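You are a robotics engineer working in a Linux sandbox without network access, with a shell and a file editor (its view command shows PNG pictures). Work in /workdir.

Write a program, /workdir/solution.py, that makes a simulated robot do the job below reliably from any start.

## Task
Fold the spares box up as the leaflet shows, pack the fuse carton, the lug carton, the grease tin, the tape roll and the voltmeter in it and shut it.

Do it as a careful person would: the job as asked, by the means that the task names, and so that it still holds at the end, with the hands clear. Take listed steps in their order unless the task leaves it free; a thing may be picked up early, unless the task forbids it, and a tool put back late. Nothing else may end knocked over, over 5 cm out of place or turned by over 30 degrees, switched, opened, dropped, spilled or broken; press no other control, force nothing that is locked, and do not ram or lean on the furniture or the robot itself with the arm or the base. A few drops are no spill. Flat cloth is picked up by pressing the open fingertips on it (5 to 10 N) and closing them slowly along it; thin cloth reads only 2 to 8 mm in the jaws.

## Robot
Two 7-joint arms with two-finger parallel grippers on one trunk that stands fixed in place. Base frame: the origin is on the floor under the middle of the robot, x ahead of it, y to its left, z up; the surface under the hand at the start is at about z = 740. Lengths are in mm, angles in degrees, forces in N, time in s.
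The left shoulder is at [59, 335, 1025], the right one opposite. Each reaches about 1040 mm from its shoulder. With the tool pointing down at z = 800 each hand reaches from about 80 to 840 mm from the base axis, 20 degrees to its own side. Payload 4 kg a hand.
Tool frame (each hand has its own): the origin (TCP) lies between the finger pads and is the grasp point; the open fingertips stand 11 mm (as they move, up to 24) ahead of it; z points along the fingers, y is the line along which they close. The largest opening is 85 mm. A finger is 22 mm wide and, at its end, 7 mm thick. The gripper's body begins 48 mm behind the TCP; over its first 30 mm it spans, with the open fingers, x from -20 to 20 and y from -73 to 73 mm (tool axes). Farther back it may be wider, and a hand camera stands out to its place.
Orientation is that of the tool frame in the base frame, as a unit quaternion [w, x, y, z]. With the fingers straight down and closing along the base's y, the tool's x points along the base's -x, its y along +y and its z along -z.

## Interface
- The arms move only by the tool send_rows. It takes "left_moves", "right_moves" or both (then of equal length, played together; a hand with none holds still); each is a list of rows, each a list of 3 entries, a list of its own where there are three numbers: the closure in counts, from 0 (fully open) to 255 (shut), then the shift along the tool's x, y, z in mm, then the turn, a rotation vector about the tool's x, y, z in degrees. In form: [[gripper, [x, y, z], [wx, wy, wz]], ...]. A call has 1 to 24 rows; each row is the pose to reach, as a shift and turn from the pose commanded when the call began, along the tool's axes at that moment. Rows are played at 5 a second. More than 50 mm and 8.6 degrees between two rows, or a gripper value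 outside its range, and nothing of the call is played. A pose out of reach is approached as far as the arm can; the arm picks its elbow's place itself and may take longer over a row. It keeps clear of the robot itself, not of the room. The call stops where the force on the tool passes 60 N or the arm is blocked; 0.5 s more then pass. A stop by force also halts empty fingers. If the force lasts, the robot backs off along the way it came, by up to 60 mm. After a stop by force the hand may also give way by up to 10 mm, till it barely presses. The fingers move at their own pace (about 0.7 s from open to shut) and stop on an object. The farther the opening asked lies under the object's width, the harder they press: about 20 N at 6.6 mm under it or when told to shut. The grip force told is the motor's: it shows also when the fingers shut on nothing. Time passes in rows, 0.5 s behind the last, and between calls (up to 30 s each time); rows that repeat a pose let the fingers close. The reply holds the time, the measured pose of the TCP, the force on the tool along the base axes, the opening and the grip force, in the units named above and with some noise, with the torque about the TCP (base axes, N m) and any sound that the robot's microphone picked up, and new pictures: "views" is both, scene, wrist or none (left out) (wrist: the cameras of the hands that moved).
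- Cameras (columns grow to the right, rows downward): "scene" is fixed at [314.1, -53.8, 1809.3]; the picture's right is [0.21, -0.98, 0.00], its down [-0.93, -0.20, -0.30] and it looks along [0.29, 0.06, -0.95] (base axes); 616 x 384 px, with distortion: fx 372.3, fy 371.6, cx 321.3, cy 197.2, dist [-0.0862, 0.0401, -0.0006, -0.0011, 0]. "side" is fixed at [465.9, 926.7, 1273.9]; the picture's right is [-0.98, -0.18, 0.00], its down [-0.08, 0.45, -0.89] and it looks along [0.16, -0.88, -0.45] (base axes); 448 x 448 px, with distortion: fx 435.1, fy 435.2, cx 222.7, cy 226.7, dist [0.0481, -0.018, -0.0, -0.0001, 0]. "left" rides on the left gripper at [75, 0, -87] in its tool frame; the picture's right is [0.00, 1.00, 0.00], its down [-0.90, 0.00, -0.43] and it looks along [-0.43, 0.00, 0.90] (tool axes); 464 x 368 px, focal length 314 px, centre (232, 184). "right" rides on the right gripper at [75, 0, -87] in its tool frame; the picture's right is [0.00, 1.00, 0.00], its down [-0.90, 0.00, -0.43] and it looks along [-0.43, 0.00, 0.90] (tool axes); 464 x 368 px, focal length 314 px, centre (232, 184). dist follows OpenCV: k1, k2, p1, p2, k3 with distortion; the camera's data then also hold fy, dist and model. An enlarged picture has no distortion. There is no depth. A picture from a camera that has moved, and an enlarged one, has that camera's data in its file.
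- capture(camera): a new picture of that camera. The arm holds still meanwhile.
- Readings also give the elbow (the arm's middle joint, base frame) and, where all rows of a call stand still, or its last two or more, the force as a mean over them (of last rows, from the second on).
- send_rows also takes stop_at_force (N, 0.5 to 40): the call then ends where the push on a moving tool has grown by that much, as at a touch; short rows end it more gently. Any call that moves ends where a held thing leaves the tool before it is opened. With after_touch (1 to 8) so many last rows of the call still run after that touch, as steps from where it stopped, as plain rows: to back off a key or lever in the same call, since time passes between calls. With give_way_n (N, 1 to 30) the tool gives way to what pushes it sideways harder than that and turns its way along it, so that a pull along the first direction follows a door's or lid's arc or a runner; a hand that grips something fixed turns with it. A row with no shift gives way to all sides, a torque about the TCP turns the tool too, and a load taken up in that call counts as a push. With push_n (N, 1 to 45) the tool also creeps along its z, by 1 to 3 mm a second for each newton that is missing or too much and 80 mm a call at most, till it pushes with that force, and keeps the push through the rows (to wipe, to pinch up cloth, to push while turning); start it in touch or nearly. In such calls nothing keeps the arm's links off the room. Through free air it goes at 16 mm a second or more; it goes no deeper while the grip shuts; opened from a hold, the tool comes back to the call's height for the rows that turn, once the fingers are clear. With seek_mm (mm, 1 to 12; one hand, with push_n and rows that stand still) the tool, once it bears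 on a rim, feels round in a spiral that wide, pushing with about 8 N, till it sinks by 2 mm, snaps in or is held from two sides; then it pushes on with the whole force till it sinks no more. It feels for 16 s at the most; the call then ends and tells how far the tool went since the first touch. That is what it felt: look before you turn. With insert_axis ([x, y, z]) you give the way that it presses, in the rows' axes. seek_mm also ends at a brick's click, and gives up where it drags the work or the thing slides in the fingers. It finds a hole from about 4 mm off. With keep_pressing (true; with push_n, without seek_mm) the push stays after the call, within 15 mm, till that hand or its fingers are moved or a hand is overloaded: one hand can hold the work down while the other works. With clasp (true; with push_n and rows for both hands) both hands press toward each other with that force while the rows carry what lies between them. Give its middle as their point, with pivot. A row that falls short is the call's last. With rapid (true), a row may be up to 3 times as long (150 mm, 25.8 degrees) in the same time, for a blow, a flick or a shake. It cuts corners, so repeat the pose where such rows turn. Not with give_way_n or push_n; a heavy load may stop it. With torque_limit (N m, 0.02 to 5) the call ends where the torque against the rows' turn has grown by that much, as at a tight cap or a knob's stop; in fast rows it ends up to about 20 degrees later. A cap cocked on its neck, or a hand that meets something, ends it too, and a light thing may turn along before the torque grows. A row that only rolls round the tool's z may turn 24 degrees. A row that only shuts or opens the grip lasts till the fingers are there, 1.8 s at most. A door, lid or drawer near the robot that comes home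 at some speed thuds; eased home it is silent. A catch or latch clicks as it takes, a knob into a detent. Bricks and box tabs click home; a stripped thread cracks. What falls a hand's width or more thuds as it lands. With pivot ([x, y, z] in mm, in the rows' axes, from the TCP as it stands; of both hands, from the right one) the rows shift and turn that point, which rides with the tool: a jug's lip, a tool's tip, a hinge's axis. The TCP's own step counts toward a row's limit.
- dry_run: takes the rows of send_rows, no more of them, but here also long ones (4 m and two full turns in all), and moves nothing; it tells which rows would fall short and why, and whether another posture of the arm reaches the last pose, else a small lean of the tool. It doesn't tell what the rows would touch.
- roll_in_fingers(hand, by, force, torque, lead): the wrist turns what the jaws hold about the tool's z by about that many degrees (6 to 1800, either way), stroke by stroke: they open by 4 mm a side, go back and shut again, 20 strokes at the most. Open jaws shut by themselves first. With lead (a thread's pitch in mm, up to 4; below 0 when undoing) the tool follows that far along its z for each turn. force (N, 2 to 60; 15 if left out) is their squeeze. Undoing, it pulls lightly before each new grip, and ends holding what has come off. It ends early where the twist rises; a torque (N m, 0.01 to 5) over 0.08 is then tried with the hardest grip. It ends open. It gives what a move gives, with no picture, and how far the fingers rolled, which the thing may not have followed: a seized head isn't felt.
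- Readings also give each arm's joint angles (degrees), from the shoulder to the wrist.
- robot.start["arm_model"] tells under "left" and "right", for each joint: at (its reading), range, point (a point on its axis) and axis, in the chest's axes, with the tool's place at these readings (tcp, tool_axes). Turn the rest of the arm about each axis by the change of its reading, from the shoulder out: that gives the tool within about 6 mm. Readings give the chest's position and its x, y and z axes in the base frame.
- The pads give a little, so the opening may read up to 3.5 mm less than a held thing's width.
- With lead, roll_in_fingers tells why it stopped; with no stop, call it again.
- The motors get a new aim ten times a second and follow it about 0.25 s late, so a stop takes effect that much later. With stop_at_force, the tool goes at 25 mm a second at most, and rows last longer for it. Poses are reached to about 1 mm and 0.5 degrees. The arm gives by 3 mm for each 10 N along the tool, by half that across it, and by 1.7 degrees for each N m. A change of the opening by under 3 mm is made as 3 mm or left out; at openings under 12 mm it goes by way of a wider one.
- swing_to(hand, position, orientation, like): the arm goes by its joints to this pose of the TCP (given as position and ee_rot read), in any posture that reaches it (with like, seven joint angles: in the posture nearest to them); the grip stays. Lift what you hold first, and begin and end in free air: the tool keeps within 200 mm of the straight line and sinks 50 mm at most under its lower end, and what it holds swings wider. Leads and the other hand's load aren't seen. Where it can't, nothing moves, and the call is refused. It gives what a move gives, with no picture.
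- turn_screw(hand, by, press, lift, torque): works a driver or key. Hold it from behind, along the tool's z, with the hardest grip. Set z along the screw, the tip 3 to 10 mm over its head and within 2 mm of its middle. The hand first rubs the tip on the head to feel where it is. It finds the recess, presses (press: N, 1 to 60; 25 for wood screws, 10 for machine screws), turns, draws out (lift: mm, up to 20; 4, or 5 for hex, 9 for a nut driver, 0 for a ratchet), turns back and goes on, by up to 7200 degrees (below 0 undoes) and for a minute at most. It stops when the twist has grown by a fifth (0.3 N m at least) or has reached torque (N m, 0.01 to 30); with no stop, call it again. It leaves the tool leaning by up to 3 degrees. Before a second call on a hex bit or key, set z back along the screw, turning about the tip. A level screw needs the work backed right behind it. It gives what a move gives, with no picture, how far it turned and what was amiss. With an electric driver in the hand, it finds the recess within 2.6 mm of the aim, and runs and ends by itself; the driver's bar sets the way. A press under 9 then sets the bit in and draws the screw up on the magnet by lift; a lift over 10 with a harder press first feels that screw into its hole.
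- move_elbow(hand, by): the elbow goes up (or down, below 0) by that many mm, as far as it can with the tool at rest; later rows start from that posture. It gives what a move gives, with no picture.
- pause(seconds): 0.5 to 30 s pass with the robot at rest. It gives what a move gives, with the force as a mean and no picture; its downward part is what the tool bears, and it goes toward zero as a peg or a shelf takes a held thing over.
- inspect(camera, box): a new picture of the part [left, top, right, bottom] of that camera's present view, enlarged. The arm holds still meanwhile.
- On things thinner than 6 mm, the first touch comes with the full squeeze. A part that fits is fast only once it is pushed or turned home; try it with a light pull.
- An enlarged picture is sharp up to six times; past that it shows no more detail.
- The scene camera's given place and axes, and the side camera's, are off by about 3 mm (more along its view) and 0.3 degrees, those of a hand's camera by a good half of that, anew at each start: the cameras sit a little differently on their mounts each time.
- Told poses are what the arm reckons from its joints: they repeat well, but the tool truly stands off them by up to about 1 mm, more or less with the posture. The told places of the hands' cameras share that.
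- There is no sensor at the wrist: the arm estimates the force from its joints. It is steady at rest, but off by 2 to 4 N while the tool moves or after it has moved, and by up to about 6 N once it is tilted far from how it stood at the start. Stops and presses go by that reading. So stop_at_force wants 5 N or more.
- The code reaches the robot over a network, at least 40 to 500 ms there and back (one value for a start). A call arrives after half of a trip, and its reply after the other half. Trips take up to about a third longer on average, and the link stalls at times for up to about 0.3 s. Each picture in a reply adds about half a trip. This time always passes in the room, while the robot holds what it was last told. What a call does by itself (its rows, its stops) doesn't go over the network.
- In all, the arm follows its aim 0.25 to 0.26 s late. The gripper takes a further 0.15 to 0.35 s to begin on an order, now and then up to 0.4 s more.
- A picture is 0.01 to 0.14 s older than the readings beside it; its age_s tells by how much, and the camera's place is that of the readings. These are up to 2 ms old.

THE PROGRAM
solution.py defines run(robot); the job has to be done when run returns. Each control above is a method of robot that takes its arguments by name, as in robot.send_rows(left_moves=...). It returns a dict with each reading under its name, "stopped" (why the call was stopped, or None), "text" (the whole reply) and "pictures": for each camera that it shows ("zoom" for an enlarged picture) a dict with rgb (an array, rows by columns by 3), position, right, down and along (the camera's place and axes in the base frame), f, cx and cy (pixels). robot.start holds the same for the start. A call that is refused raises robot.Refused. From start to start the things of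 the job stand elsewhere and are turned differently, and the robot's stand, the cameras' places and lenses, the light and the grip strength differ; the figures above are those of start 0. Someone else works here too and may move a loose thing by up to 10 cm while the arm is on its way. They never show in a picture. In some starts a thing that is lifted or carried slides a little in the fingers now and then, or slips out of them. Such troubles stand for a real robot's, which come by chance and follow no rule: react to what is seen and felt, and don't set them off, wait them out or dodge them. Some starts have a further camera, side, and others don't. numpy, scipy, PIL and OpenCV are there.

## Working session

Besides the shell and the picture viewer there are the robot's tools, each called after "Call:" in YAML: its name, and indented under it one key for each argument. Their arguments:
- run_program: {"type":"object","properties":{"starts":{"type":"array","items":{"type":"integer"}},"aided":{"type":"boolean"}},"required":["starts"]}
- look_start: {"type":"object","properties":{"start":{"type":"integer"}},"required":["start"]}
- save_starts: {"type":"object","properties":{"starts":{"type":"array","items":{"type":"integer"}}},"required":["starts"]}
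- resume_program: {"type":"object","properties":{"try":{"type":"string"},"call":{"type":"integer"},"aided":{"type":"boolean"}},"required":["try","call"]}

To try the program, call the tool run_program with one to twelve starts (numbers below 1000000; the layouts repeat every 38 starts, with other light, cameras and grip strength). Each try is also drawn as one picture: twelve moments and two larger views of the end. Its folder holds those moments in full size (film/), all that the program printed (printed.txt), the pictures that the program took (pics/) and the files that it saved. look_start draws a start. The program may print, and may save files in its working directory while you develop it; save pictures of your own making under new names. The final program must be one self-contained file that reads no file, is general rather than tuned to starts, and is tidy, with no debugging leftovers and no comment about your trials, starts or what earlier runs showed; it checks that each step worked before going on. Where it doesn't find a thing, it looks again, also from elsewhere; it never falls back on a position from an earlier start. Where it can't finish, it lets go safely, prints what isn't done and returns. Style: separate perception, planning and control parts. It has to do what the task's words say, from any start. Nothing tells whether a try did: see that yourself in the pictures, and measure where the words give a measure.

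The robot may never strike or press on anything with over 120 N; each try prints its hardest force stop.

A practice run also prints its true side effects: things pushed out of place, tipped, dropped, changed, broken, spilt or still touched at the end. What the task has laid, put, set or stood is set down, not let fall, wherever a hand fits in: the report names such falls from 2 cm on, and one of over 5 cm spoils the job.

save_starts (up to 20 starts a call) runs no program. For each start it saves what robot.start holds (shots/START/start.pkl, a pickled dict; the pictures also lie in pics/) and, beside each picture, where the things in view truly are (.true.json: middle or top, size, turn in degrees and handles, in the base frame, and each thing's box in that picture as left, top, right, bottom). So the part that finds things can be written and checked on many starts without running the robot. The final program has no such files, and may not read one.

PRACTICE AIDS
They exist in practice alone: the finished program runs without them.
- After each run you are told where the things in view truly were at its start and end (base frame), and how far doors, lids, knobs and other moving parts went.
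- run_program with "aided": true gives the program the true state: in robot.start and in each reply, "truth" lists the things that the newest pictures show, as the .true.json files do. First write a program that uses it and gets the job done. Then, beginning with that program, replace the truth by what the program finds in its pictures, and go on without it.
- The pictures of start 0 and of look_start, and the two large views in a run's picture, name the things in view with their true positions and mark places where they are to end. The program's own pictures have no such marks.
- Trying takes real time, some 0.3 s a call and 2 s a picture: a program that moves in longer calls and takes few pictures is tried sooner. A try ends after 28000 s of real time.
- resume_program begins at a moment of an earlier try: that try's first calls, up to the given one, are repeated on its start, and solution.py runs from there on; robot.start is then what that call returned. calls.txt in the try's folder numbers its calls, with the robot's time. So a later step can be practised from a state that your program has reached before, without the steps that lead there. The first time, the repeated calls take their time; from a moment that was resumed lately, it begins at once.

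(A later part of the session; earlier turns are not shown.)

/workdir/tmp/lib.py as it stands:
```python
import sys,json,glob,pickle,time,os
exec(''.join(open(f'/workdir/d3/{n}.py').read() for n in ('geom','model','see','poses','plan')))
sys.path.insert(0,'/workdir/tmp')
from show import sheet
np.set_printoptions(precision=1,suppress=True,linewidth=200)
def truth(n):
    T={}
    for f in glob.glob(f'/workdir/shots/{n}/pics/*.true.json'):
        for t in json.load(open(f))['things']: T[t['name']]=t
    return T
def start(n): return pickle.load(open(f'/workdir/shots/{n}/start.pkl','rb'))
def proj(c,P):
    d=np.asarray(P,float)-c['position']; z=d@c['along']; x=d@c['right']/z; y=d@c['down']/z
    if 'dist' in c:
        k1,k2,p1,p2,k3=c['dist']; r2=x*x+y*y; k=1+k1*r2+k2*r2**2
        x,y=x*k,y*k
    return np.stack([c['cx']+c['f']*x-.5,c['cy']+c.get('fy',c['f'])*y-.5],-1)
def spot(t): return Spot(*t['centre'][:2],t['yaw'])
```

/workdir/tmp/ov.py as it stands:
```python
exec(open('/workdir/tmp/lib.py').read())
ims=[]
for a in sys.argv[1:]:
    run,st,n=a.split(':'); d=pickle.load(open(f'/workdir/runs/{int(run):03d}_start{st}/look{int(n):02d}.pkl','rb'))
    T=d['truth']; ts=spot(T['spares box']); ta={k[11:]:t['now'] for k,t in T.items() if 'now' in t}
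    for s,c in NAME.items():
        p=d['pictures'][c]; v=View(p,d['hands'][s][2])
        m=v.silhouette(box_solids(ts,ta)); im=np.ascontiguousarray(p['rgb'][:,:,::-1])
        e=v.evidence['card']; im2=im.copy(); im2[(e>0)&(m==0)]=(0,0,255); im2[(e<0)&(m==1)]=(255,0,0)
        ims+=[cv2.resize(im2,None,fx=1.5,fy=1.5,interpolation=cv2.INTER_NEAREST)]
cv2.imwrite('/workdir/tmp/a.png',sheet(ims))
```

Call:
run_program:
  starts: [1,2,3,7,24,33]
  aided: true

```text
start 1: the program ran to its end; ended at 178 s after 79 calls; force stops 0; side effects: none; picture: runs/032_start1/film.png
truly, at the start (base frame, mm): spares box middle [597.0, -42.0, 741.0], turned -76.0 degrees; fuse carton middle [528.0, 201.0, 749.0], turned -132.0 degrees; spares box inside top [598.0, -41.0, 743.0], turned -76.0 degrees; lug carton middle [637.0, 292.0, 750.0], turned 78.0 degrees; grease tin middle [713.0, 220.0, 749.0], turned 22.0 degrees; tape roll middle [481.0, -308.0, 749.0], turned -82.0 degrees; voltmeter middle [756.0, -270.0, 750.0], turned -36.0 degrees; spares box right front ear middle [531.0, -186.0, 741.0], turned to -0.0 degrees (shut 90.0, open 0.0); spares box wall top middle [478.0, -72.0, 741.0], turned to -0.0 degrees (shut 90.0, open 0.0); spares box front wall middle [503.0, -66.0, 741.0], turned to -0.0 degrees (shut 90.0, open 0.0); spares box right side middle [627.0, -162.0, 741.0], turned to 0.0 degrees (shut 90.0, open 0.0); spares box inner wall middle [453.0, -78.0, 741.0], turned to 0.0 degrees (shut 90.0, open 0.0); spares box left side middle [566.0, 78.0, 741.0], turned to 0.0 degrees (shut 90.0, open 0.0); spares box left front ear middle [470.0, 54.0, 741.0], turned to -0.0 degrees (shut 90.0, open 0.0); spares box left back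 ear middle [659.0, 102.0, 741.0], turned to 0.0 degrees (shut 90.0, open 0.0); spares box right back ear middle [720.0, -138.0, 741.0], turned to 0.0 degrees (shut 90.0, open 0.0)
truly, at the end (base frame, mm): spares box middle [499.0, -61.0, 742.0], turned -90.0 degrees; fuse carton middle [528.0, 201.0, 749.0], turned -132.0 degrees; spares box inside top [500.0, -61.0, 743.0], turned -90.0 degrees; lug carton middle [637.0, 292.0, 750.0], turned 78.0 degrees; grease tin middle [713.0, 220.0, 749.0], turned 22.0 degrees; tape roll middle [481.0, -308.0, 749.0], turned -82.0 degrees; voltmeter middle [756.0, -270.0, 750.0], turned -36.0 degrees; spares box right back ear middle [571.0, -143.0, 770.0], turned to 86.8 degrees (shut 90.0, open 0.0); spares box left back ear middle [569.0, 21.0, 769.0], turned to 88.9 degrees (shut 90.0, open 0.0); spares box right side middle [499.0, -168.0, 763.0], turned to 75.6 degrees (shut 90.0, open 0.0); spares box left side middle [498.0, 46.0, 764.0], turned to 78.2 degrees (shut 90.0, open 0.0); spares box right front ear middle [428.0, -140.0, 770.0], turned to 89.4 degrees (shut 90.0, open 0.0); spares box left front ear middle [426.0, 17.0, 769.0], turned to 87.9 degrees (shut 90.0, open 0.0); spares box right lid wing middle [691.0, -173.0, 742.0], turned to 1.3 degrees (shut 90.0, open 0.0); spares box left lid wing middle [689.0, 55.0, 742.0], turned to 1.3 degrees (shut 90.0, open 0.0); spares box back wall middle [596.0, -60.0, 742.0], turned to 0.0 degrees (shut 90.0, open 0.0)
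truly, parts that move: spares box right front ear turns from 90 (shut) to 0 (open) degrees: -0 at the start, -34.6 to 151.2 on the way, 89.4 at the end; spares box wall top turns from 90 (shut) to 0 (open) degrees: -0 at the start, -0 to -0 on the way, -0 at the end; spares box front wall turns from 90 (shut) to 0 (open) degrees: -0 at the start, -0 to 3.8 on the way, 0.2 at the end; spares box right side turns from 90 (shut) to 0 (open) degrees: 0 at the start, -0.1 to 148.4 on the way, 75.6 at the end; spares box inner wall turns from 90 (shut) to 0 (open) degrees: 0 at the start, 0 to 0 on the way, -0 at the end; spares box left side turns from 90 (shut) to 0 (open) degrees: 0 at the start, -0.1 to 146.7 on the way, 78.2 at the end; spares box left front ear turns from 90 (shut) to 0 (open) degrees: -0 at the start, -27.9 to 153.5 on the way, 87.9 at the end; spares box left back ear turns from 90 (shut) to 0 (open) degrees: 0 at the start, -27.9 to 153.5 on the way, 88.9 at the end
Stopped: the right ears are not folded in. Not done: fold the ears, lock the front wall, fold the flap and the wings, pack the spares, shut the lid

start 2: the program ran to its end; ended at 468 s after 267 calls; force stops 0; side effects: none; picture: runs/032_start2/film.png
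truly, at the start (base frame, mm): spares box middle [576.0, 68.0, 741.0], turned -100.0 degrees; fuse carton middle [434.0, 378.0, 749.0], turned -105.0 degrees; spares box inside top [577.0, 68.0, 743.0], turned -100.0 degrees; lug carton middle [519.0, 272.0, 750.0], turned 79.0 degrees; grease tin middle [725.0, 290.0, 749.0], turned 102.0 degrees; tape roll middle [517.0, -214.0, 749.0], turned -138.0 degrees; voltmeter middle [616.0, -195.0, 750.0], turned 3.0 degrees; spares box left front ear middle [498.0, 207.0, 741.0], turned to -0.0 degrees (shut 90.0, open 0.0); spares box left side middle [596.0, 191.0, 741.0], turned to 0.0 degrees (shut 90.0, open 0.0); spares box right front ear middle [457.0, -38.0, 741.0], turned to -0.0 degrees (shut 90.0, open 0.0); spares box right side middle [555.0, -54.0, 741.0], turned to 0.0 degrees (shut 90.0, open 0.0); spares box left back ear middle [691.0, 174.0, 741.0], turned to 0.0 degrees (shut 90.0, open 0.0); spares box front wall middle [480.0, 84.0, 741.0], turned to -0.0 degrees (shut 90.0, open 0.0); spares box wall top middle [455.0, 89.0, 741.0], turned to -0.0 degrees (shut 90.0, open 0.0); spares box inner wall middle [430.0, 93.0, 741.0], turned to 0.0 degrees (shut 90.0, open 0.0); spares box right back ear middle [650.0, -70.0, 741.0], turned to 0.0 degrees (shut 90.0, open 0.0)
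truly, at the end (base frame, mm): spares box middle [493.0, -57.0, 741.0], turned -88.0 degrees; fuse carton middle [463.0, -103.0, 752.0], turned -88.0 degrees; spares box inside top [495.0, -57.0, 743.0], turned -88.0 degrees; lug carton middle [462.0, -16.0, 753.0], turned 92.0 degrees; grease tin middle [515.0, 4.0, 752.0], turned 102.0 degrees; tape roll middle [517.0, -54.0, 752.0], turned -133.0 degrees; voltmeter middle [519.0, -117.0, 753.0], turned 2.0 degrees; spares box right back ear middle [566.0, -131.0, 764.0], turned to 89.5 degrees (shut 90.0, open 0.0); spares box left back ear middle [562.0, 21.0, 764.0], turned to 89.5 degrees (shut 90.0, open 0.0); spares box right lid wing middle [499.0, -155.0, 767.0], turned to 87.6 degrees (shut 90.0, open 0.0); spares box left lid wing middle [494.0, 40.0, 767.0], turned to 90.3 degrees (shut 90.0, open 0.0); spares box right side middle [496.0, -159.0, 764.0], turned to 89.4 degrees (shut 90.0, open 0.0); spares box left side middle [490.0, 44.0, 764.0], turned to 89.4 degrees (shut 90.0, open 0.0); spares box lid middle [499.0, -57.0, 784.0], turned to 93.3 degrees (shut 90.0, open 0.0); spares box back wall middle [567.0, -55.0, 764.0], turned to 89.0 degrees (shut 90.0, open 0.0); spares box right front ear middle [424.0, -132.0, 764.0], turned to 89.6 degrees (shut 90.0, open 0.0)
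truly, parts that move: spares box left front ear turns from 90 (shut) to 0 (open) degrees: -0 at the start, -28 to 151.3 on the way, 89.6 at the end; spares box left side turns from 90 (shut) to 0 (open) degrees: 0 at the start, -0.1 to 146.8 on the way, 89.4 at the end; spares box right front ear turns from 90 (shut) to 0 (open) degrees: -0 at the start, -28.3 to 153.1 on the way, 89.6 at the end; spares box right side turns from 90 (shut) to 0 (open) degrees: 0 at the start, -0.1 to 146.9 on the way, 89.4 at the end; spares box left back ear turns from 90 (shut) to 0 (open) degrees: 0 at the start, -28 to 152.3 on the way, 89.5 at the end; spares box front wall turns from 90 (shut) to 0 (open) degrees: -0 at the start, -0 to 90.8 on the way, 89.3 at the end; spares box wall top turns from 90 (shut) to 0 (open) degrees: -0 at the start, -0 to 94.3 on the way, 89.7 at the end; spares box inner wall turns from 90 (shut) to 0 (open) degrees: 0 at the start, 0 to 109.2 on the way, 89.4 at the end
The box is folded, packed and shut.

start 3: the program ran to its end; ended at 550 s after 261 calls; force stops 0; side effects: none; picture: runs/032_start3/film.png
truly, at the start (base frame, mm): spares box middle [580.0, -12.0, 741.0], turned -140.0 degrees; fuse carton middle [349.0, 94.0, 749.0], turned 119.0 degrees; spares box inside top [581.0, -14.0, 743.0], turned -140.0 degrees; lug carton middle [385.0, 292.0, 750.0], turned -141.0 degrees; grease tin middle [289.0, 214.0, 749.0], turned 130.0 degrees; tape roll middle [378.0, -140.0, 749.0], turned 146.0 degrees; voltmeter middle [535.0, -296.0, 750.0], turned -69.0 degrees; spares box right back ear middle [547.0, -166.0, 741.0], turned to 0.0 degrees (shut 90.0, open 0.0); spares box right side middle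 [485.0, -92.0, 741.0], turned to 0.0 degrees (shut 90.0, open 0.0); spares box right lid wing middle [616.0, -232.0, 741.0], turned to 0.0 degrees (shut 90.0, open 0.0); spares box back wall middle [642.0, -87.0, 741.0], turned to -0.0 degrees (shut 90.0, open 0.0); spares box inner wall middle [485.0, 101.0, 741.0], turned to 0.0 degrees (shut 90.0, open 0.0); leaflet middle [728.0, 364.0, 873.0], turned -73.0 degrees; spares box left front ear middle [612.0, 143.0, 741.0], turned to -0.0 degrees (shut 90.0, open 0.0); spares box lid middle [701.0, -157.0, 741.0], turned to 0.0 degrees (shut 90.0, open 0.0); spares box wall top middle [502.0, 82.0, 741.0], turned to -0.0 degrees (shut 90.0, open 0.0)
truly, at the end (base frame, mm): spares box middle [480.0, -55.0, 741.0], turned -88.0 degrees; fuse carton middle [450.0, -101.0, 752.0], turned 93.0 degrees; spares box inside top [481.0, -55.0, 743.0], turned -88.0 degrees; lug carton middle [447.0, -15.0, 753.0], turned -87.0 degrees; grease tin middle [500.0, 5.0, 752.0], turned 127.0 degrees; tape roll middle [504.0, -50.0, 752.0], turned 152.0 degrees; voltmeter middle [507.0, -115.0, 753.0], turned -177.0 degrees; spares box left back ear middle [548.0, 24.0, 764.0], turned to 89.4 degrees (shut 90.0, open 0.0); spares box right back ear middle [554.0, -128.0, 764.0], turned to 89.4 degrees (shut 90.0, open 0.0); spares box left lid wing middle [481.0, 42.0, 766.0], turned to 90.6 degrees (shut 90.0, open 0.0); spares box right lid wing middle [488.0, -152.0, 766.0], turned to 88.0 degrees (shut 90.0, open 0.0); spares box left side middle [476.0, 47.0, 764.0], turned to 89.7 degrees (shut 90.0, open 0.0); spares box right side middle [484.0, -156.0, 764.0], turned to 89.7 degrees (shut 90.0, open 0.0); spares box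 lid middle [487.0, -55.0, 783.0], turned to 95.1 degrees (shut 90.0, open 0.0); spares box back wall middle [555.0, -52.0, 764.0], turned to 87.4 degrees (shut 90.0, open 0.0); spares box left front ear middle [406.0, 15.0, 764.0], turned to 89.6 degrees (shut 90.0, open 0.0)
truly, parts that move: spares box right back ear turns from 90 (shut) to 0 (open) degrees: 0 at the start, -38.1 to 150.6 on the way, 89.4 at the end; spares box right side turns from 90 (shut) to 0 (open) degrees: 0 at the start, -0.1 to 149.2 on the way, 89.7 at the end; spares box right lid wing turns from 90 (shut) to 0 (open) degrees: 0 at the start, 0 to 152.8 on the way, 88 at the end; spares box back wall turns from 90 (shut) to 0 (open) degrees: -0 at the start, -0.2 to 90.5 on the way, 87.4 at the end; spares box inner wall turns from 90 (shut) to 0 (open) degrees: 0 at the start, 0 to 109.2 on the way, 85.1 at the end; spares box left front ear turns from 90 (shut) to 0 (open) degrees: -0 at the start, -33 to 153.4 on the way, 89.6 at the end; spares box lid turns from 90 (shut) to 0 (open) degrees: 0 at the start, -0.5 to 95.1 on the way, 95.1 at the end; spares box wall top turns from 90 (shut) to 0 (open) degrees: -0 at the start, -0 to 94 on the way, 93.9 at the end
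The box is folded, packed and shut.

start 7: the program ran to its end; ended at 502 s after 241 calls; force stops 0; side effects: none; picture: runs/032_start7/film.png
truly, at the start (base frame, mm): spares box middle [524.0, -95.0, 741.0], turned -96.0 degrees; fuse carton middle [402.0, 148.0, 749.0], turned 51.0 degrees; spares box inside top [525.0, -95.0, 743.0], turned -96.0 degrees; lug carton middle [503.0, 160.0, 750.0], turned -3.0 degrees; grease tin middle [329.0, 48.0, 749.0], turned 172.0 degrees; tape roll middle [524.0, -355.0, 749.0], turned 11.0 degrees; voltmeter middle [368.0, -374.0, 750.0], turned 116.0 degrees; spares box left side middle [537.0, 28.0, 741.0], turned to 0.0 degrees (shut 90.0, open 0.0); spares box left front ear middle [439.0, 39.0, 741.0], turned to -0.0 degrees (shut 90.0, open 0.0); spares box left back ear middle [633.0, 17.0, 741.0], turned to 0.0 degrees (shut 90.0, open 0.0); spares box right side middle [510.0, -219.0, 741.0], turned to 0.0 degrees (shut 90.0, open 0.0); spares box right back ear middle [606.0, -229.0, 741.0], turned to 0.0 degrees (shut 90.0, open 0.0); spares box right front ear middle [411.0, -208.0, 741.0], turned to -0.0 degrees (shut 90.0, open 0.0); leaflet middle [748.0, 265.0, 873.0], turned -101.0 degrees; spares box front wall middle [428.0, -85.0, 741.0], turned to -0.0 degrees (shut 90.0, open 0.0); spares box right lid wing middle [701.0, -230.0, 741.0], turned to 0.0 degrees (shut 90.0, open 0.0)
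truly, at the end (base frame, mm): spares box middle [492.0, -179.0, 741.0], turned -88.0 degrees; fuse carton middle [461.0, -225.0, 752.0], turned 92.0 degrees; spares box inside top [493.0, -179.0, 743.0], turned -88.0 degrees; lug carton middle [457.0, -139.0, 753.0], turned 92.0 degrees; grease tin middle [511.0, -118.0, 752.0], turned -143.0 degrees; tape roll middle [517.0, -175.0, 752.0], turned 17.0 degrees; voltmeter middle [516.0, -238.0, 753.0], turned 2.0 degrees; spares box left back ear middle [560.0, -100.0, 764.0], turned to 89.4 degrees (shut 90.0, open 0.0); spares box right back ear middle [566.0, -252.0, 764.0], turned to 89.4 degrees (shut 90.0, open 0.0); spares box left lid wing middle [492.0, -81.0, 767.0], turned to 89.3 degrees (shut 90.0, open 0.0); spares box right lid wing middle [499.0, -276.0, 767.0], turned to 87.6 degrees (shut 90.0, open 0.0); spares box left side middle [488.0, -77.0, 764.0], turned to 89.4 degrees (shut 90.0, open 0.0); spares box right side middle [496.0, -280.0, 764.0], turned to 89.4 degrees (shut 90.0, open 0.0); spares box lid middle [498.0, -179.0, 784.0], turned to 93.4 degrees (shut 90.0, open 0.0); spares box back wall middle [566.0, -176.0, 764.0], turned to 88.3 degrees (shut 90.0, open 0.0); spares box left front ear middle [418.0, -108.0, 764.0], turned to 89.6 degrees (shut 90.0, open 0.0)
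truly, parts that move: spares box left side turns from 90 (shut) to 0 (open) degrees: 0 at the start, -0.1 to 146.7 on the way, 89.4 at the end; spares box left front ear turns from 90 (shut) to 0 (open) degrees: -0 at the start, -27.9 to 151.5 on the way, 89.6 at the end; spares box left back ear turns from 90 (shut) to 0 (open) degrees: 0 at the start, -27.9 to 152.5 on the way, 89.4 at the end; spares box right side turns from 90 (shut) to 0 (open) degrees: 0 at the start, -0.1 to 147 on the way, 89.4 at the end; spares box right back ear turns from 90 (shut) to 0 (open) degrees: 0 at the start, -28.7 to 151.1 on the way, 89.4 at the end; spares box right front ear turns from 90 (shut) to 0 (open) degrees: -0 at the start, -28.7 to 152.4 on the way, 89.6 at the end; spares box front wall turns from 90 (shut) to 0 (open) degrees: -0 at the start, -0 to 90.8 on the way, 89.3 at the end; spares box right lid wing turns from 90 (shut) to 0 (open) degrees: 0 at the start, 0 to 149.9 on the way, 87.6 at the end
The box is folded, packed and shut.

start 24: the program ran to its end; ended at 573 s after 281 calls; force stops 0; side effects: spares is still touched; picture: runs/032_start24/film.png
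truly, at the start (base frame, mm): spares box middle [555.0, 8.0, 741.0], turned -149.0 degrees; fuse carton middle [402.0, 184.0, 749.0], turned 99.0 degrees; spares box inside top [556.0, 7.0, 743.0], turned -149.0 degrees; lug carton middle [498.0, 362.0, 750.0], turned -50.0 degrees; grease tin middle [404.0, 418.0, 749.0], turned 85.0 degrees; tape roll middle [318.0, -110.0, 749.0], turned 179.0 degrees; voltmeter middle [494.0, -316.0, 750.0], turned -5.0 degrees; spares box right back ear middle [498.0, -138.0, 741.0], turned to 0.0 degrees (shut 90.0, open 0.0); spares box back wall middle [605.0, -75.0, 741.0], turned to -0.0 degrees (shut 90.0, open 0.0); spares box right side middle [449.0, -55.0, 741.0], turned to 0.0 degrees (shut 90.0, open 0.0); spares box right lid wing middle [554.0, -214.0, 741.0], turned to 0.0 degrees (shut 90.0, open 0.0); spares box lid middle [651.0, -154.0, 741.0], turned to 0.0 degrees (shut 90.0, open 0.0); leaflet middle [719.0, 364.0, 873.0], turned -85.0 degrees; spares box right front ear middle [398.0, 31.0, 741.0], turned to -0.0 degrees (shut 90.0, open 0.0); spares box front wall middle [506.0, 92.0, 741.0], turned to -0.0 degrees (shut 90.0, open 0.0); spares box left back ear middle [711.0, -12.0, 741.0], turned to 0.0 degrees (shut 90.0, open 0.0)
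truly, at the end (base frame, mm): spares box middle [233.0, -182.0, 741.0], turned -39.0 degrees; fuse carton middle [257.0, -259.0, 752.0], turned 141.0 degrees; spares box inside top [235.0, -181.0, 743.0], turned -39.0 degrees; lug carton middle [204.0, -217.0, 753.0], turned -39.0 degrees; grease tin middle [224.0, -178.0, 752.0], turned 109.0 degrees; tape roll middle [266.0, -203.0, 752.0], turned -163.0 degrees; voltmeter middle [300.0, -231.0, 753.0], turned 51.0 degrees; spares box lid flap middle [385.0, 2.0, 818.0], turned to 88.1 degrees (shut 90.0, open 0.0); spares box right side middle [312.0, -247.0, 764.0], turned to 88.8 degrees (shut 90.0, open 0.0); spares box right lid wing middle [422.0, -107.0, 790.0], turned to 86.9 degrees (shut 90.0, open 0.0); spares box wall top middle [188.0, -237.0, 787.0], turned to 83.2 degrees (shut 90.0, open 0.0); spares box right back ear middle [338.0, -175.0, 764.0], turned to 87.1 degrees (shut 90.0, open 0.0); spares box right front ear middle [245.0, -284.0, 765.0], turned to 89.6 degrees (shut 90.0, open 0.0); spares box lid middle [349.0, -42.0, 773.0], turned to 18.1 degrees (shut 90.0, open 0.0); spares box inner wall middle [191.0, -234.0, 765.0], turned to 95.8 degrees (shut 90.0, open 0.0); spares box front wall middle [186.0, -240.0, 764.0], turned to 89.4 degrees (shut 90.0, open 0.0)
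truly, parts that move: spares box right back ear turns from 90 (shut) to 0 (open) degrees: 0 at the start, -31.3 to 152.3 on the way, 87.1 at the end; spares box back wall turns from 90 (shut) to 0 (open) degrees: -0 at the start, -0.2 to 90.6 on the way, 4.9 at the end; spares box right side turns from 90 (shut) to 0 (open) degrees: 0 at the start, -0.1 to 147.6 on the way, 88.8 at the end; spares box right lid wing turns from 90 (shut) to 0 (open) degrees: 0 at the start, 0 to 151.2 on the way, 86.9 at the end; spares box lid turns from 90 (shut) to 0 (open) degrees: 0 at the start, -0.5 to 79.9 on the way, 18.1 at the end; spares box right front ear turns from 90 (shut) to 0 (open) degrees: -0 at the start, -31.4 to 149.2 on the way, 89.6 at the end; spares box front wall turns from 90 (shut) to 0 (open) degrees: -0 at the start, -0 to 90.8 on the way, 89.4 at the end; spares box left back ear turns from 90 (shut) to 0 (open) degrees: 0 at the start, -27.9 to 152.9 on the way, 88.1 at the end
#125 273s send_ L(-102,31,9) F(-1,1,2) op3 j-9,-1,77,-29 R(-64,-61,8) F(-2,0,-0) op30 j-35,28,22,35 lfe=90 ls=90 lbe=89 iw=69 fw=88 wt=86 rfe=90 B498,-81,743/-90/1 stopped in row 8 (right hand): the held thing left the tool; the commanded pose is now the measured one
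#126 276s send_ L(-102,31,9) F(-2,1,0) op3 j-9,-1,77,-29 R(-63,-66,12) F(-2,-0,1) op21 j-35,28,22,34 lfe=90 ls=90 lbe=89 iw=79 fw=88 wt=85 rfe=90 B498,-81,742/-90/0 stopped in row 7 (right hand): the held thing left the tool; the commanded pose is now the measured one
#256 519s send_ L(1,-34,95) F(-0,1,1) op75 j-52,44,70,10 R(-4,126,81) F(-2,-1,-1) j-19,-14,48,-2 lf=63 l=63 wt=83 bw=81 iw=96 fw=89 llw=90 rlw=87 rbe=89 B466,-88,741/-89/0 stopped in row 4 (left hand): the held thing left the tool; the commanded pose is now the measured one
Stopped: the box is not seen well enough. Not done: shut the lid

start 33: the program ran to its end; ended at 535 s after 245 calls; force stops 0; side effects: none; picture: runs/032_start33/film.png
truly, at the start (base frame, mm): spares box middle [518.0, -137.0, 741.0], turned 172.0 degrees; fuse carton middle [378.0, 139.0, 749.0], turned 11.0 degrees; spares box inside top [518.0, -138.0, 743.0], turned 172.0 degrees; lug carton middle [496.0, 261.0, 750.0], turned -10.0 degrees; grease tin middle [560.0, 105.0, 749.0], turned -57.0 degrees; tape roll middle [308.0, -359.0, 749.0], turned -166.0 degrees; voltmeter middle [301.0, -267.0, 750.0], turned -139.0 degrees; spares box inner wall middle [539.0, 10.0, 741.0], turned to 0.0 degrees (shut 90.0, open 0.0); spares box wall top middle [535.0, -15.0, 741.0], turned to -0.0 degrees (shut 90.0, open 0.0); spares box lid middle [492.0, -323.0, 741.0], turned to 0.0 degrees (shut 90.0, open 0.0); spares box lid flap middle [479.0, -409.0, 741.0], turned to 0.0 degrees (shut 90.0, open 0.0); spares box front wall middle [532.0, -41.0, 741.0], turned to -0.0 degrees (shut 90.0, open 0.0); spares box right lid wing middle [378.0, -310.0, 741.0], turned to 0.0 degrees (shut 90.0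, open 0.0); spares box back wall middle [504.0, -233.0, 741.0], turned to -0.0 degrees (shut 90.0, open 0.0); spares box left lid wing middle [604.0, -342.0, 741.0], turned to 0.0 degrees (shut 90.0, open 0.0); spares box right front ear middle [409.0, -21.0, 741.0], turned to -0.0 degrees (shut 90.0, open 0.0)
truly, at the end (base frame, mm): spares box middle [481.0, -168.0, 741.0], turned -88.0 degrees; fuse carton middle [454.0, -214.0, 752.0], turned -87.0 degrees; spares box inside top [483.0, -168.0, 743.0], turned -88.0 degrees; lug carton middle [447.0, -129.0, 753.0], turned 92.0 degrees; grease tin middle [501.0, -108.0, 752.0], turned -60.0 degrees; tape roll middle [505.0, -165.0, 752.0], turned -166.0 degrees; voltmeter middle [506.0, -228.0, 753.0], turned -178.0 degrees; spares box right back ear middle [555.0, -241.0, 764.0], turned to 89.4 degrees (shut 90.0, open 0.0); spares box left back ear middle [549.0, -89.0, 764.0], turned to 89.4 degrees (shut 90.0, open 0.0); spares box left lid wing middle [482.0, -70.0, 766.0], turned to 87.7 degrees (shut 90.0, open 0.0); spares box right lid wing middle [489.0, -265.0, 766.0], turned to 87.6 degrees (shut 90.0, open 0.0); spares box left side middle [477.0, -66.0, 764.0], turned to 89.9 degrees (shut 90.0, open 0.0); spares box right side middle [485.0, -269.0, 764.0], turned to 89.5 degrees (shut 90.0, open 0.0); spares box lid middle [487.0, -167.0, 784.0], turned to 94.4 degrees (shut 90.0, open 0.0); spares box back wall middle [556.0, -165.0, 764.0], turned to 88.0 degrees (shut 90.0, open 0.0); spares box left front ear middle [407.0, -98.0, 764.0], turned to 89.6 degrees (shut 90.0, open 0.0)
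truly, parts that move: spares box inner wall turns from 90 (shut) to 0 (open) degrees: 0 at the start, -0.1 to 109.3 on the way, 90.6 at the end; spares box wall top turns from 90 (shut) to 0 (open) degrees: -0 at the start, -0.1 to 92.1 on the way, 88.5 at the end; spares box lid turns from 90 (shut) to 0 (open) degrees: 0 at the start, -0.6 to 94.4 on the way, 94.4 at the end; spares box lid flap turns from 90 (shut) to 0 (open) degrees: 0 at the start, -0.5 to 113.3 on the way, 85.3 at the end; spares box front wall turns from 90 (shut) to 0 (open) degrees: -0 at the start, -0 to 90.8 on the way, 89.3 at the end; spares box right lid wing turns from 90 (shut) to 0 (open) degrees: 0 at the start, 0 to 147.2 on the way, 87.6 at the end; spares box back wall turns from 90 (shut) to 0 (open) degrees: -0 at the start, -0.2 to 90.5 on the way, 88 at the end; spares box left lid wing turns from 90 (shut) to 0 (open) degrees: 0 at the start, 0 to 152.3 on the way, 87.7 at the end
#112 279s send_ L(-101,32,10) F(-1,-2,1) op3 j-7,-4,84,-35 R(-62,-64,9) F(1,1,1) op24 j-41,35,20,37 lfe=90 ls=90 lbe=88 iw=77 fw=88 wt=85 rfe=90 B488,-162,742/-90/0 stopped in row 12 (right hand): the held thing left the tool; the commanded pose is now the measured one
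The box is folded, packed and shut.
```

```bash
cd /workdir; grep -v "^#" runs/032_start1/log.txt | cut -c1-230 | tail -22; echo; awk '/> lower_lid/{f=1} f' runs/032_start24/log.txt | cut -c1-260 | head -70
```

```text
> slide_blank Spot(x=595.2, y=-41.5, yaw=284.1) Spot(x=495.0, y=-59.9, yaw=270.0)
look3 #12 18s/42 survey B(494,-60,270)e(-3,1,0) v(754,-270,324)e(-2,0,0) t(479,-308,90)e(-2,0,-0) g(712,219,90)e(-1,-1,0) f(528,200,47)e(-0,-1,-1) l(637,291,78)e(0,-1,-0) S[840. 124.  85.]  [0.9]
look4 #15 22s/49 calibrate {-1: array([0. , 1.1, 0. ]), 1: array([ 2.2, -0.9,  0. ])}  [0.0]
look5 #18 23s/53 look_at_box B(496,-59,270)e(-0,2,0) True q0.5 ls=1/-0 rs=-1/-0 clicks=0 [0.2]
> tilt_by_edge
look6 #24 40s/90 look_at_box B(497,-58,270)e(-0,2,0) True q0.6 ls=15/15 rs=2/1 clicks=0 [0.2]
> tilt_by_side -1
look7 #30 54s/117 look_at_box B(496,-58,270)e(-0,0,0) True q0.6 ls=20/17 rs=14/16 clicks=0 [0.2]
> fold_side -1
> fold_side 1
look8 #41 86s/178 look_at_box B(497,-58,270)e(-1,2,0) True q0.6 ls=85/83 rs=86/84 lfe=-12/-11 lbe=-11/-12 rfe=-16/-14 rbe=-14/-14 clicks=0 [0.4]
> fold_ear -1 -1
> fold_ear -1 1
look9 #52 115s/236 look_at_box B(498,-59,270)e(-0,1,0) True q0.6 ls=80/78 lfe=86/88 lbe=90/89 clicks=0 [0.3]
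> fold_ear 1 -1
> fold_ear 1 1
look10 #63 143s/290 look_at_box B(498,-60,270)e(0,0,0) True q0.6 rs=80/78 rfe=16/86 rbe=87/87 clicks=0 [0.3]
> fold_ear 1 -1
look11 #70 160s/321 look_at_box B(498,-60,270)e(0,0,0) True q0.6 rs=77/76 rfe=18/89 rbe=88/87 clicks=0 [0.3]
> fold_ear 1 -1
look12 #77 176s/350 look_at_box B(499,-60,270)e(-0,1,0) True q0.6 rs=77/76 rfe=18/89 rbe=88/87 clicks=0 [0.3]
> withdraw

> lower_lid 14.5
#247 492s send_ L(11,-62,54) F(-6,-3,26) j30,38,24,-106 R(78,226,9) F(-3,-2,-1) j-57,9,67,96 wt=82 rlw=87 iw=97 fw=91 rfe=90 lfe=90 lf=59 rs=89 B492,-86,741/-88/0 
#248 498s send_ L(10,-62,54) F(-6,-2,27) j30,38,24,-106 R(75,2,105) F(-2,1,0) j-64,7,40,89 wt=82 lf=59 rlw=87 iw=96 fw=91 rfe=90 l=57 rs=89 lfe=90 B492,-87,741/-88/0 
#249 499s send_ L(9,-129,122) F(1,1,-1) j26,37,37,-106 R(76,2,104) F(-3,-0,1) j-64,7,40,89 rlw=87 lf=59 rs=89 l=57 rbe=90 wt=83 rfe=90 fw=89 iw=96 B492,-87,741/-88/0 
> tuck_flap
#250 503s send_ L(-0,-59,93) F(-1,2,1) op39 j-47,55,61,-5 R(75,3,104) F(-4,-0,0) j-63,7,40,89 lf=60 rlw=87 wt=83 l=65 iw=96 fw=89 rs=89 rfe=90 lfe=90 B492,-87,741/-88/0 
#251 504s send_ L(-0,-59,93) F(-1,2,2) op39 j-47,55,61,-6 R(76,73,123) F(-1,-1,0) j-63,6,50,88 lf=60 wt=83 l=65 iw=96 fw=89 rlw=87 rbe=90 rfe=90 lfe=90 B492,-87,741/-88/0 
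#252 508s send_ L(-0,-58,93) F(-1,0,1) op39 j-47,55,61,-5 R(-1,87,19) F(-2,1,0) j-20,-14,39,1 bw=90 lf=60 wt=83 rbe=90 l=65 lbe=90 iw=96 fw=89 rfe=90 B491,-87,741/-88/0 
#253 511s send_ L(0,-38,56) F(0,-2,3) op40 j-35,72,54,-26 R(-1,87,18) F(-3,3,-0) j-20,-14,39,1 bw=89 lf=113 wt=83 iw=96 l=80 fw=89 rbe=90 lbe=90 rfe=90 B491,-87,741/-88/0 
#254 514s send_ L(1,-31,41) F(-1,1,11) op79 j-50,47,64,8 R(-3,110,19) F(-2,-1,0) j-20,-14,39,1 lf=96 l=74 bw=91 wt=83 iw=96 fw=90 rbe=90 rfe=90 lfe=90 B466,-88,741/-89/0 
#255 518s pause L(1,-31,41) F(-0,1,10) op79 j-50,47,64,8 R(-3,110,19) F(-2,-1,0) j-20,-14,39,1 lf=95 l=74 bw=91 wt=83 iw=96 fw=89 rbe=90 rfe=90 lfe=90 B466,-88,741/-89/0 
#256 519s send_ L(1,-34,95) F(-0,1,1) op75 j-52,44,70,10 R(-4,126,81) F(-2,-1,-1) j-19,-14,48,-2 lf=63 l=63 wt=83 bw=81 iw=96 fw=89 llw=90 rlw=87 rbe=89 B466,-88,741/-89/0 stopped in row 4 (left hand): the held thing left the tool; the commanded pose is now th
#257 520s send_ L(-0,-35,94) F(0,2,1) op74 j-52,44,70,10 R(-3,126,89) F(-2,-1,0) j-20,-14,48,-2 lf=63 l=63 wt=83 iw=96 bw=81 fw=89 llw=90 rlw=87 rbe=89 B466,-88,741/-89/0 
#258 523s send_ L(-17,86,190) F(0,0,-1) op38 j-78,35,48,40 R(183,89,190) F(-2,-2,-2) j-61,6,57,81 lf=90 l=32 llw=90 rlw=87 bw=47 lbe=88 rbe=87 ls=89 rs=89 B461,-4,757/-89/9 
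look49 #260 523s/878 look_at_box B(452,-8,269)e(-10,-4,-2) True q0.4 bw=5/47 l=84/32 lf=73/89 clicks=2 [1.2]
> lower_lid 5.0
#261 531s send_ L(-12,226,47) F(1,6,13) op37 j33,81,13,-150 R(277,161,11) F(-1,2,0) j-56,8,48,90 lf=151 l=25 llw=90 rlw=87 lbe=88 rbe=87 rs=89 ls=89 B398,-244,741/-1/0 
#262 536s send_ L(-12,226,46) F(1,5,11) op37 j33,81,13,-150 R(54,161,104) F(-0,3,-1) j-64,5,22,83 lf=150 l=24 llw=90 rlw=87 rbe=87 lbe=88 rs=89 ls=89 B398,-244,741/-1/0 
#263 538s send_ L(-12,177,122) F(0,-0,-1) op38 j18,58,34,-127 R(120,111,105) F(-2,3,-0) j-64,5,22,83 lf=120 rlw=87 l=30 llw=90 rbe=87 rs=89 bw=25 lbe=88 rfe=90 B333,-193,741/-1/0 
> tuck_flap
#264 541s send_ L(11,212,93) F(1,-0,1) op40 j-66,68,65,-17 R(107,191,105) F(-2,1,-1) j-64,5,22,83 lf=106 rlw=87 l=25 llw=90 rbe=87 bw=7 lbe=88 rs=89 ls=89 B252,-165,741/-39/0 
#265 543s send_ L(12,213,93) F(0,0,1) op40 j-66,68,65,-17 R(163,234,125) F(-4,1,-1) j-64,5,33,82 lf=105 l=25 rlw=87 llw=90 bw=7 rbe=87 lbe=88 rs=89 ls=89 B251,-165,741/-39/0 
#266 546s send_ L(11,214,93) F(-0,1,0) op40 j-66,68,65,-17 R(125,304,20) F(-2,-0,-1) j-20,-16,31,-8 lf=103 l=25 rlw=87 llw=90 bw=7 rbe=87 lbe=88 rs=89 ls=89 B251,-166,741/-39/0 
#267 549s send_ L(26,239,55) F(1,1,1) op40 j-55,88,63,-40 R(121,318,20) F(-2,-0,-1) j-20,-16,31,-8 lf=99 l=20 rlw=87 llw=90 rbe=87 lbe=88 rs=89 ls=89 B242,-174,741/-40/0 
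#268 552s send_ L(10,236,35) F(-0,2,1) op76 j-66,61,65,-4 R(122,329,20) F(-3,0,-1) j-20,-16,31,-8 lf=88 l=15 rlw=87 llw=90 rbe=87 lbe=88 rs=89 ls=89 B234,-182,741/-40/0 
#269 555s pause L(10,237,35) F(-1,1,1) op76 j-66,61,65,-4 R(122,329,20) F(-3,0,-1) j-20,-16,31,-8 lf=88 l=15 rlw=87 llw=90 rbe=87 lbe=88 rs=89 ls=89 B234,-182,741/-40/0 
#270 557s send_ L(10,236,94) F(0,0,-0) op75 j-70,56,71,-0 R(133,338,89) F(-1,1,-1) j-18,-16,41,-12 lf=88 l=18 rlw=87 llw=90 bw=5 rbe=87 lbe=88 rs=89 ls=89 B234,-182,741/-40/0 
#271 560s send_ L(40,389,190) F(-1,0,-1) j-95,50,60,34 R(166,234,190) F(-3,-0,-1) j-62,3,44,74 rlw=87 lf=88 l=18 rbe=87 rs=89 bw=5 llw=90 lbe=88 B233,-182,741/-40/0 
look50 #273 560s/997 look_at_box B(323,-83,242)e(89,99,-78) False q0.3 bw=54/5 l=59/18 lf=35/88 clicks=2 [1.0]
#274 565s send_ L(19,238,280) F(-1,1,-0) j-104,40,76,43 R(56,41,279) F(0,2,1) j-133,-4,41,48 lf=88 rlw=87 l=18 wt=83 rbe=87 rs=89 llw=90 rfe=90 iw=96 B233,-182,741/-39/0 
look51 #276 565s/1013 look_at_box B(299,-67,239)e(66,115,-82) False q0.2 bw=24/5 l=114/18 lf=18/88 clicks=2 [1.0]
#277 568s send_ L(54,242,220) F(-1,1,0) j-99,44,75,50 R(81,44,220) F(-1,2,2) j-114,-4,26,54 lf=88 rlw=87 rs=89 rbe=87 l=18 wt=83 rfe=90 iw=96 llw=90 B233,-182,741/-39/0 
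look52 #279 568s/1024 look_at_box B(299,-67,239)e(66,115,-82) False q0.1 bw=24/5 l=114/18 lf=18/88 clicks=2 [1.1]
> withdraw
#280 571s send_ L(54,242,220) F(-1,1,0) j-99,44,75,50 R(81,44,220) F(-1,2,2) j-114,-4,26,54 lf=88 rlw=87 rs=89 rbe=87 l=18 wt=83 rfe=90 iw=96 llw=90 B233,-182,741/-39/0 
#281 572s send_ L(51,264,247) F(-1,0,-1) j-101,43,80,52 R(84,23,248) F(-2,1,2) j-123,-2,36,52 lf=88 rs=89 rlw=87 wt=83 rbe=87 rfe=90 l=18 iw=96 fw=89 B233,-182,741/-39/0 
```

View /workdir/runs/032_start24/film.png

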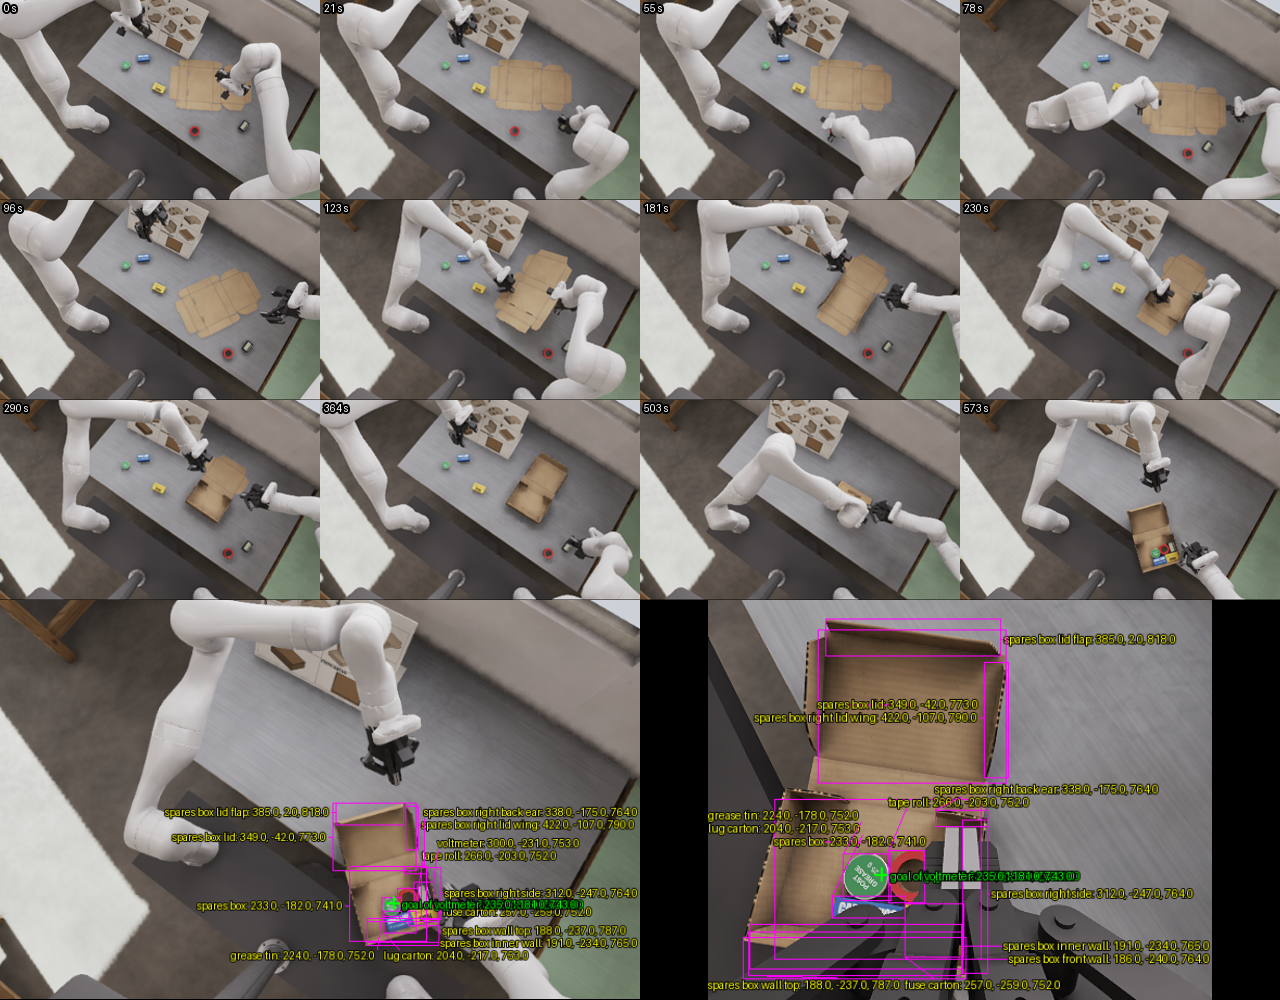

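```bash
cd /workdir; python tmp/ov.py 32:1:10; for s in 2 3 7 33; do awk '/> tuck_flap/{f=1} f' runs/032_start$s/log.txt | sed -n '5,6p;9,10p' | cut -c1-210 | sed 's/ j[-0-9,]*//g'; done
```

```text
#261 457s send_ L(1,-39,56) F(-1,-5,3) op40 R(-0,87,20) F(0,1,-1) bw=89 lf=112 wt=89 iw=90 fw=89 l=80 rbe=90 lbe=90 rfe=90 B496,-57,741/-88/0 
#262 460s send_ L(0,-56,35) F(-0,-1,3) op76 R(-1,88,20) F(0,-3,-0) wt=90 bw=89 lf=87 iw=89 fw=89 l=93 rbe=90 lfe=90 rfe=90 B493,-57,741/-88/0 
#265 468s send_ L(-100,63,190) F(1,-1,-0) R(100,62,190) F(0,-4,-0) rbe=90 lbe=90 rlw=88 llw=90 rs=89 ls=89 l=93 bw=89 rfe=90 B493,-57,741/-88/0 
look52 #267 468s/789 look_at_box B(494,-58,272)e(0,-1,0) True q0.7 bw=88/89 l=93/93 lf=85/87 clicks=2 [0.3]
#255 537s send_ L(1,-39,56) F(0,-4,5) op40 R(0,88,19) F(1,3,1) bw=89 lf=111 wt=94 iw=85 fw=89 l=80 rbe=90 lbe=90 rfe=90 B485,-55,741/-87/0 
#256 540s send_ L(2,-55,35) F(2,0,2) op76 R(-2,91,19) F(1,0,1) wt=94 bw=87 iw=85 lf=84 fw=89 l=95 rbe=89 rfe=90 lfe=90 B480,-55,741/-88/0 
#259 548s send_ L(-100,63,190) F(1,-1,-1) R(100,65,190) F(-0,0,1) rbe=89 lbe=89 llw=91 rlw=88 ls=90 rs=90 l=95 bw=87 lfe=90 B480,-55,741/-88/0 
look51 #261 548s/862 look_at_box B(482,-56,272)e(2,-1,0) True q0.7 bw=88/87 l=93/95 lf=85/84 clicks=2 [0.4]
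#235 490s send_ L(1,-39,56) F(-0,-0,3) op40 R(-1,86,20) F(0,6,-1) bw=89 lf=110 wt=86 iw=93 fw=89 l=80 rbe=90 lbe=90 rfe=90 B496,-179,741/-87/0 
#236 492s send_ L(2,-56,37) F(-2,1,4) op75 R(-2,89,19) F(0,3,-0) wt=86 bw=88 lf=87 iw=93 fw=89 l=93 rbe=89 rfe=90 lfe=90 B492,-179,741/-88/0 
#239 501s send_ L(-101,62,189) F(-2,1,1) R(100,65,190) F(-1,4,-1) lbe=89 rbe=89 llw=89 rlw=88 ls=89 rs=89 l=93 bw=88 lfe=90 B492,-179,741/-88/0 
look46 #241 501s/779 look_at_box B(490,-179,272)e(-2,-0,0) True q0.7 bw=86/88 l=93/93 lf=85/86 clicks=2 [0.3]
#239 522s send_ L(3,-38,56) F(-2,-4,6) op40 R(-1,87,19) F(1,5,0) bw=89 lf=113 wt=88 iw=91 fw=89 l=80 rbe=90 lbe=90 rfe=90 B484,-168,741/-88/0 
#240 525s send_ L(2,-55,35) F(-1,-0,4) op76 R(-1,89,19) F(-0,2,1) wt=88 bw=88 iw=91 lf=86 fw=89 l=94 rbe=89 rfe=90 lfe=90 B481,-168,741/-88/0 
#243 534s send_ L(-99,62,190) F(-2,1,1) R(101,64,190) F(1,-2,-0) lbe=89 rbe=89 llw=88 rlw=88 ls=90 rs=90 l=94 bw=88 lfe=90 B481,-168,741/-88/0 
look45 #245 534s/887 look_at_box B(480,-168,272)e(-0,-0,0) True q0.7 bw=87/88 l=93/94 lf=85/85 clicks=2 [0.3]
```

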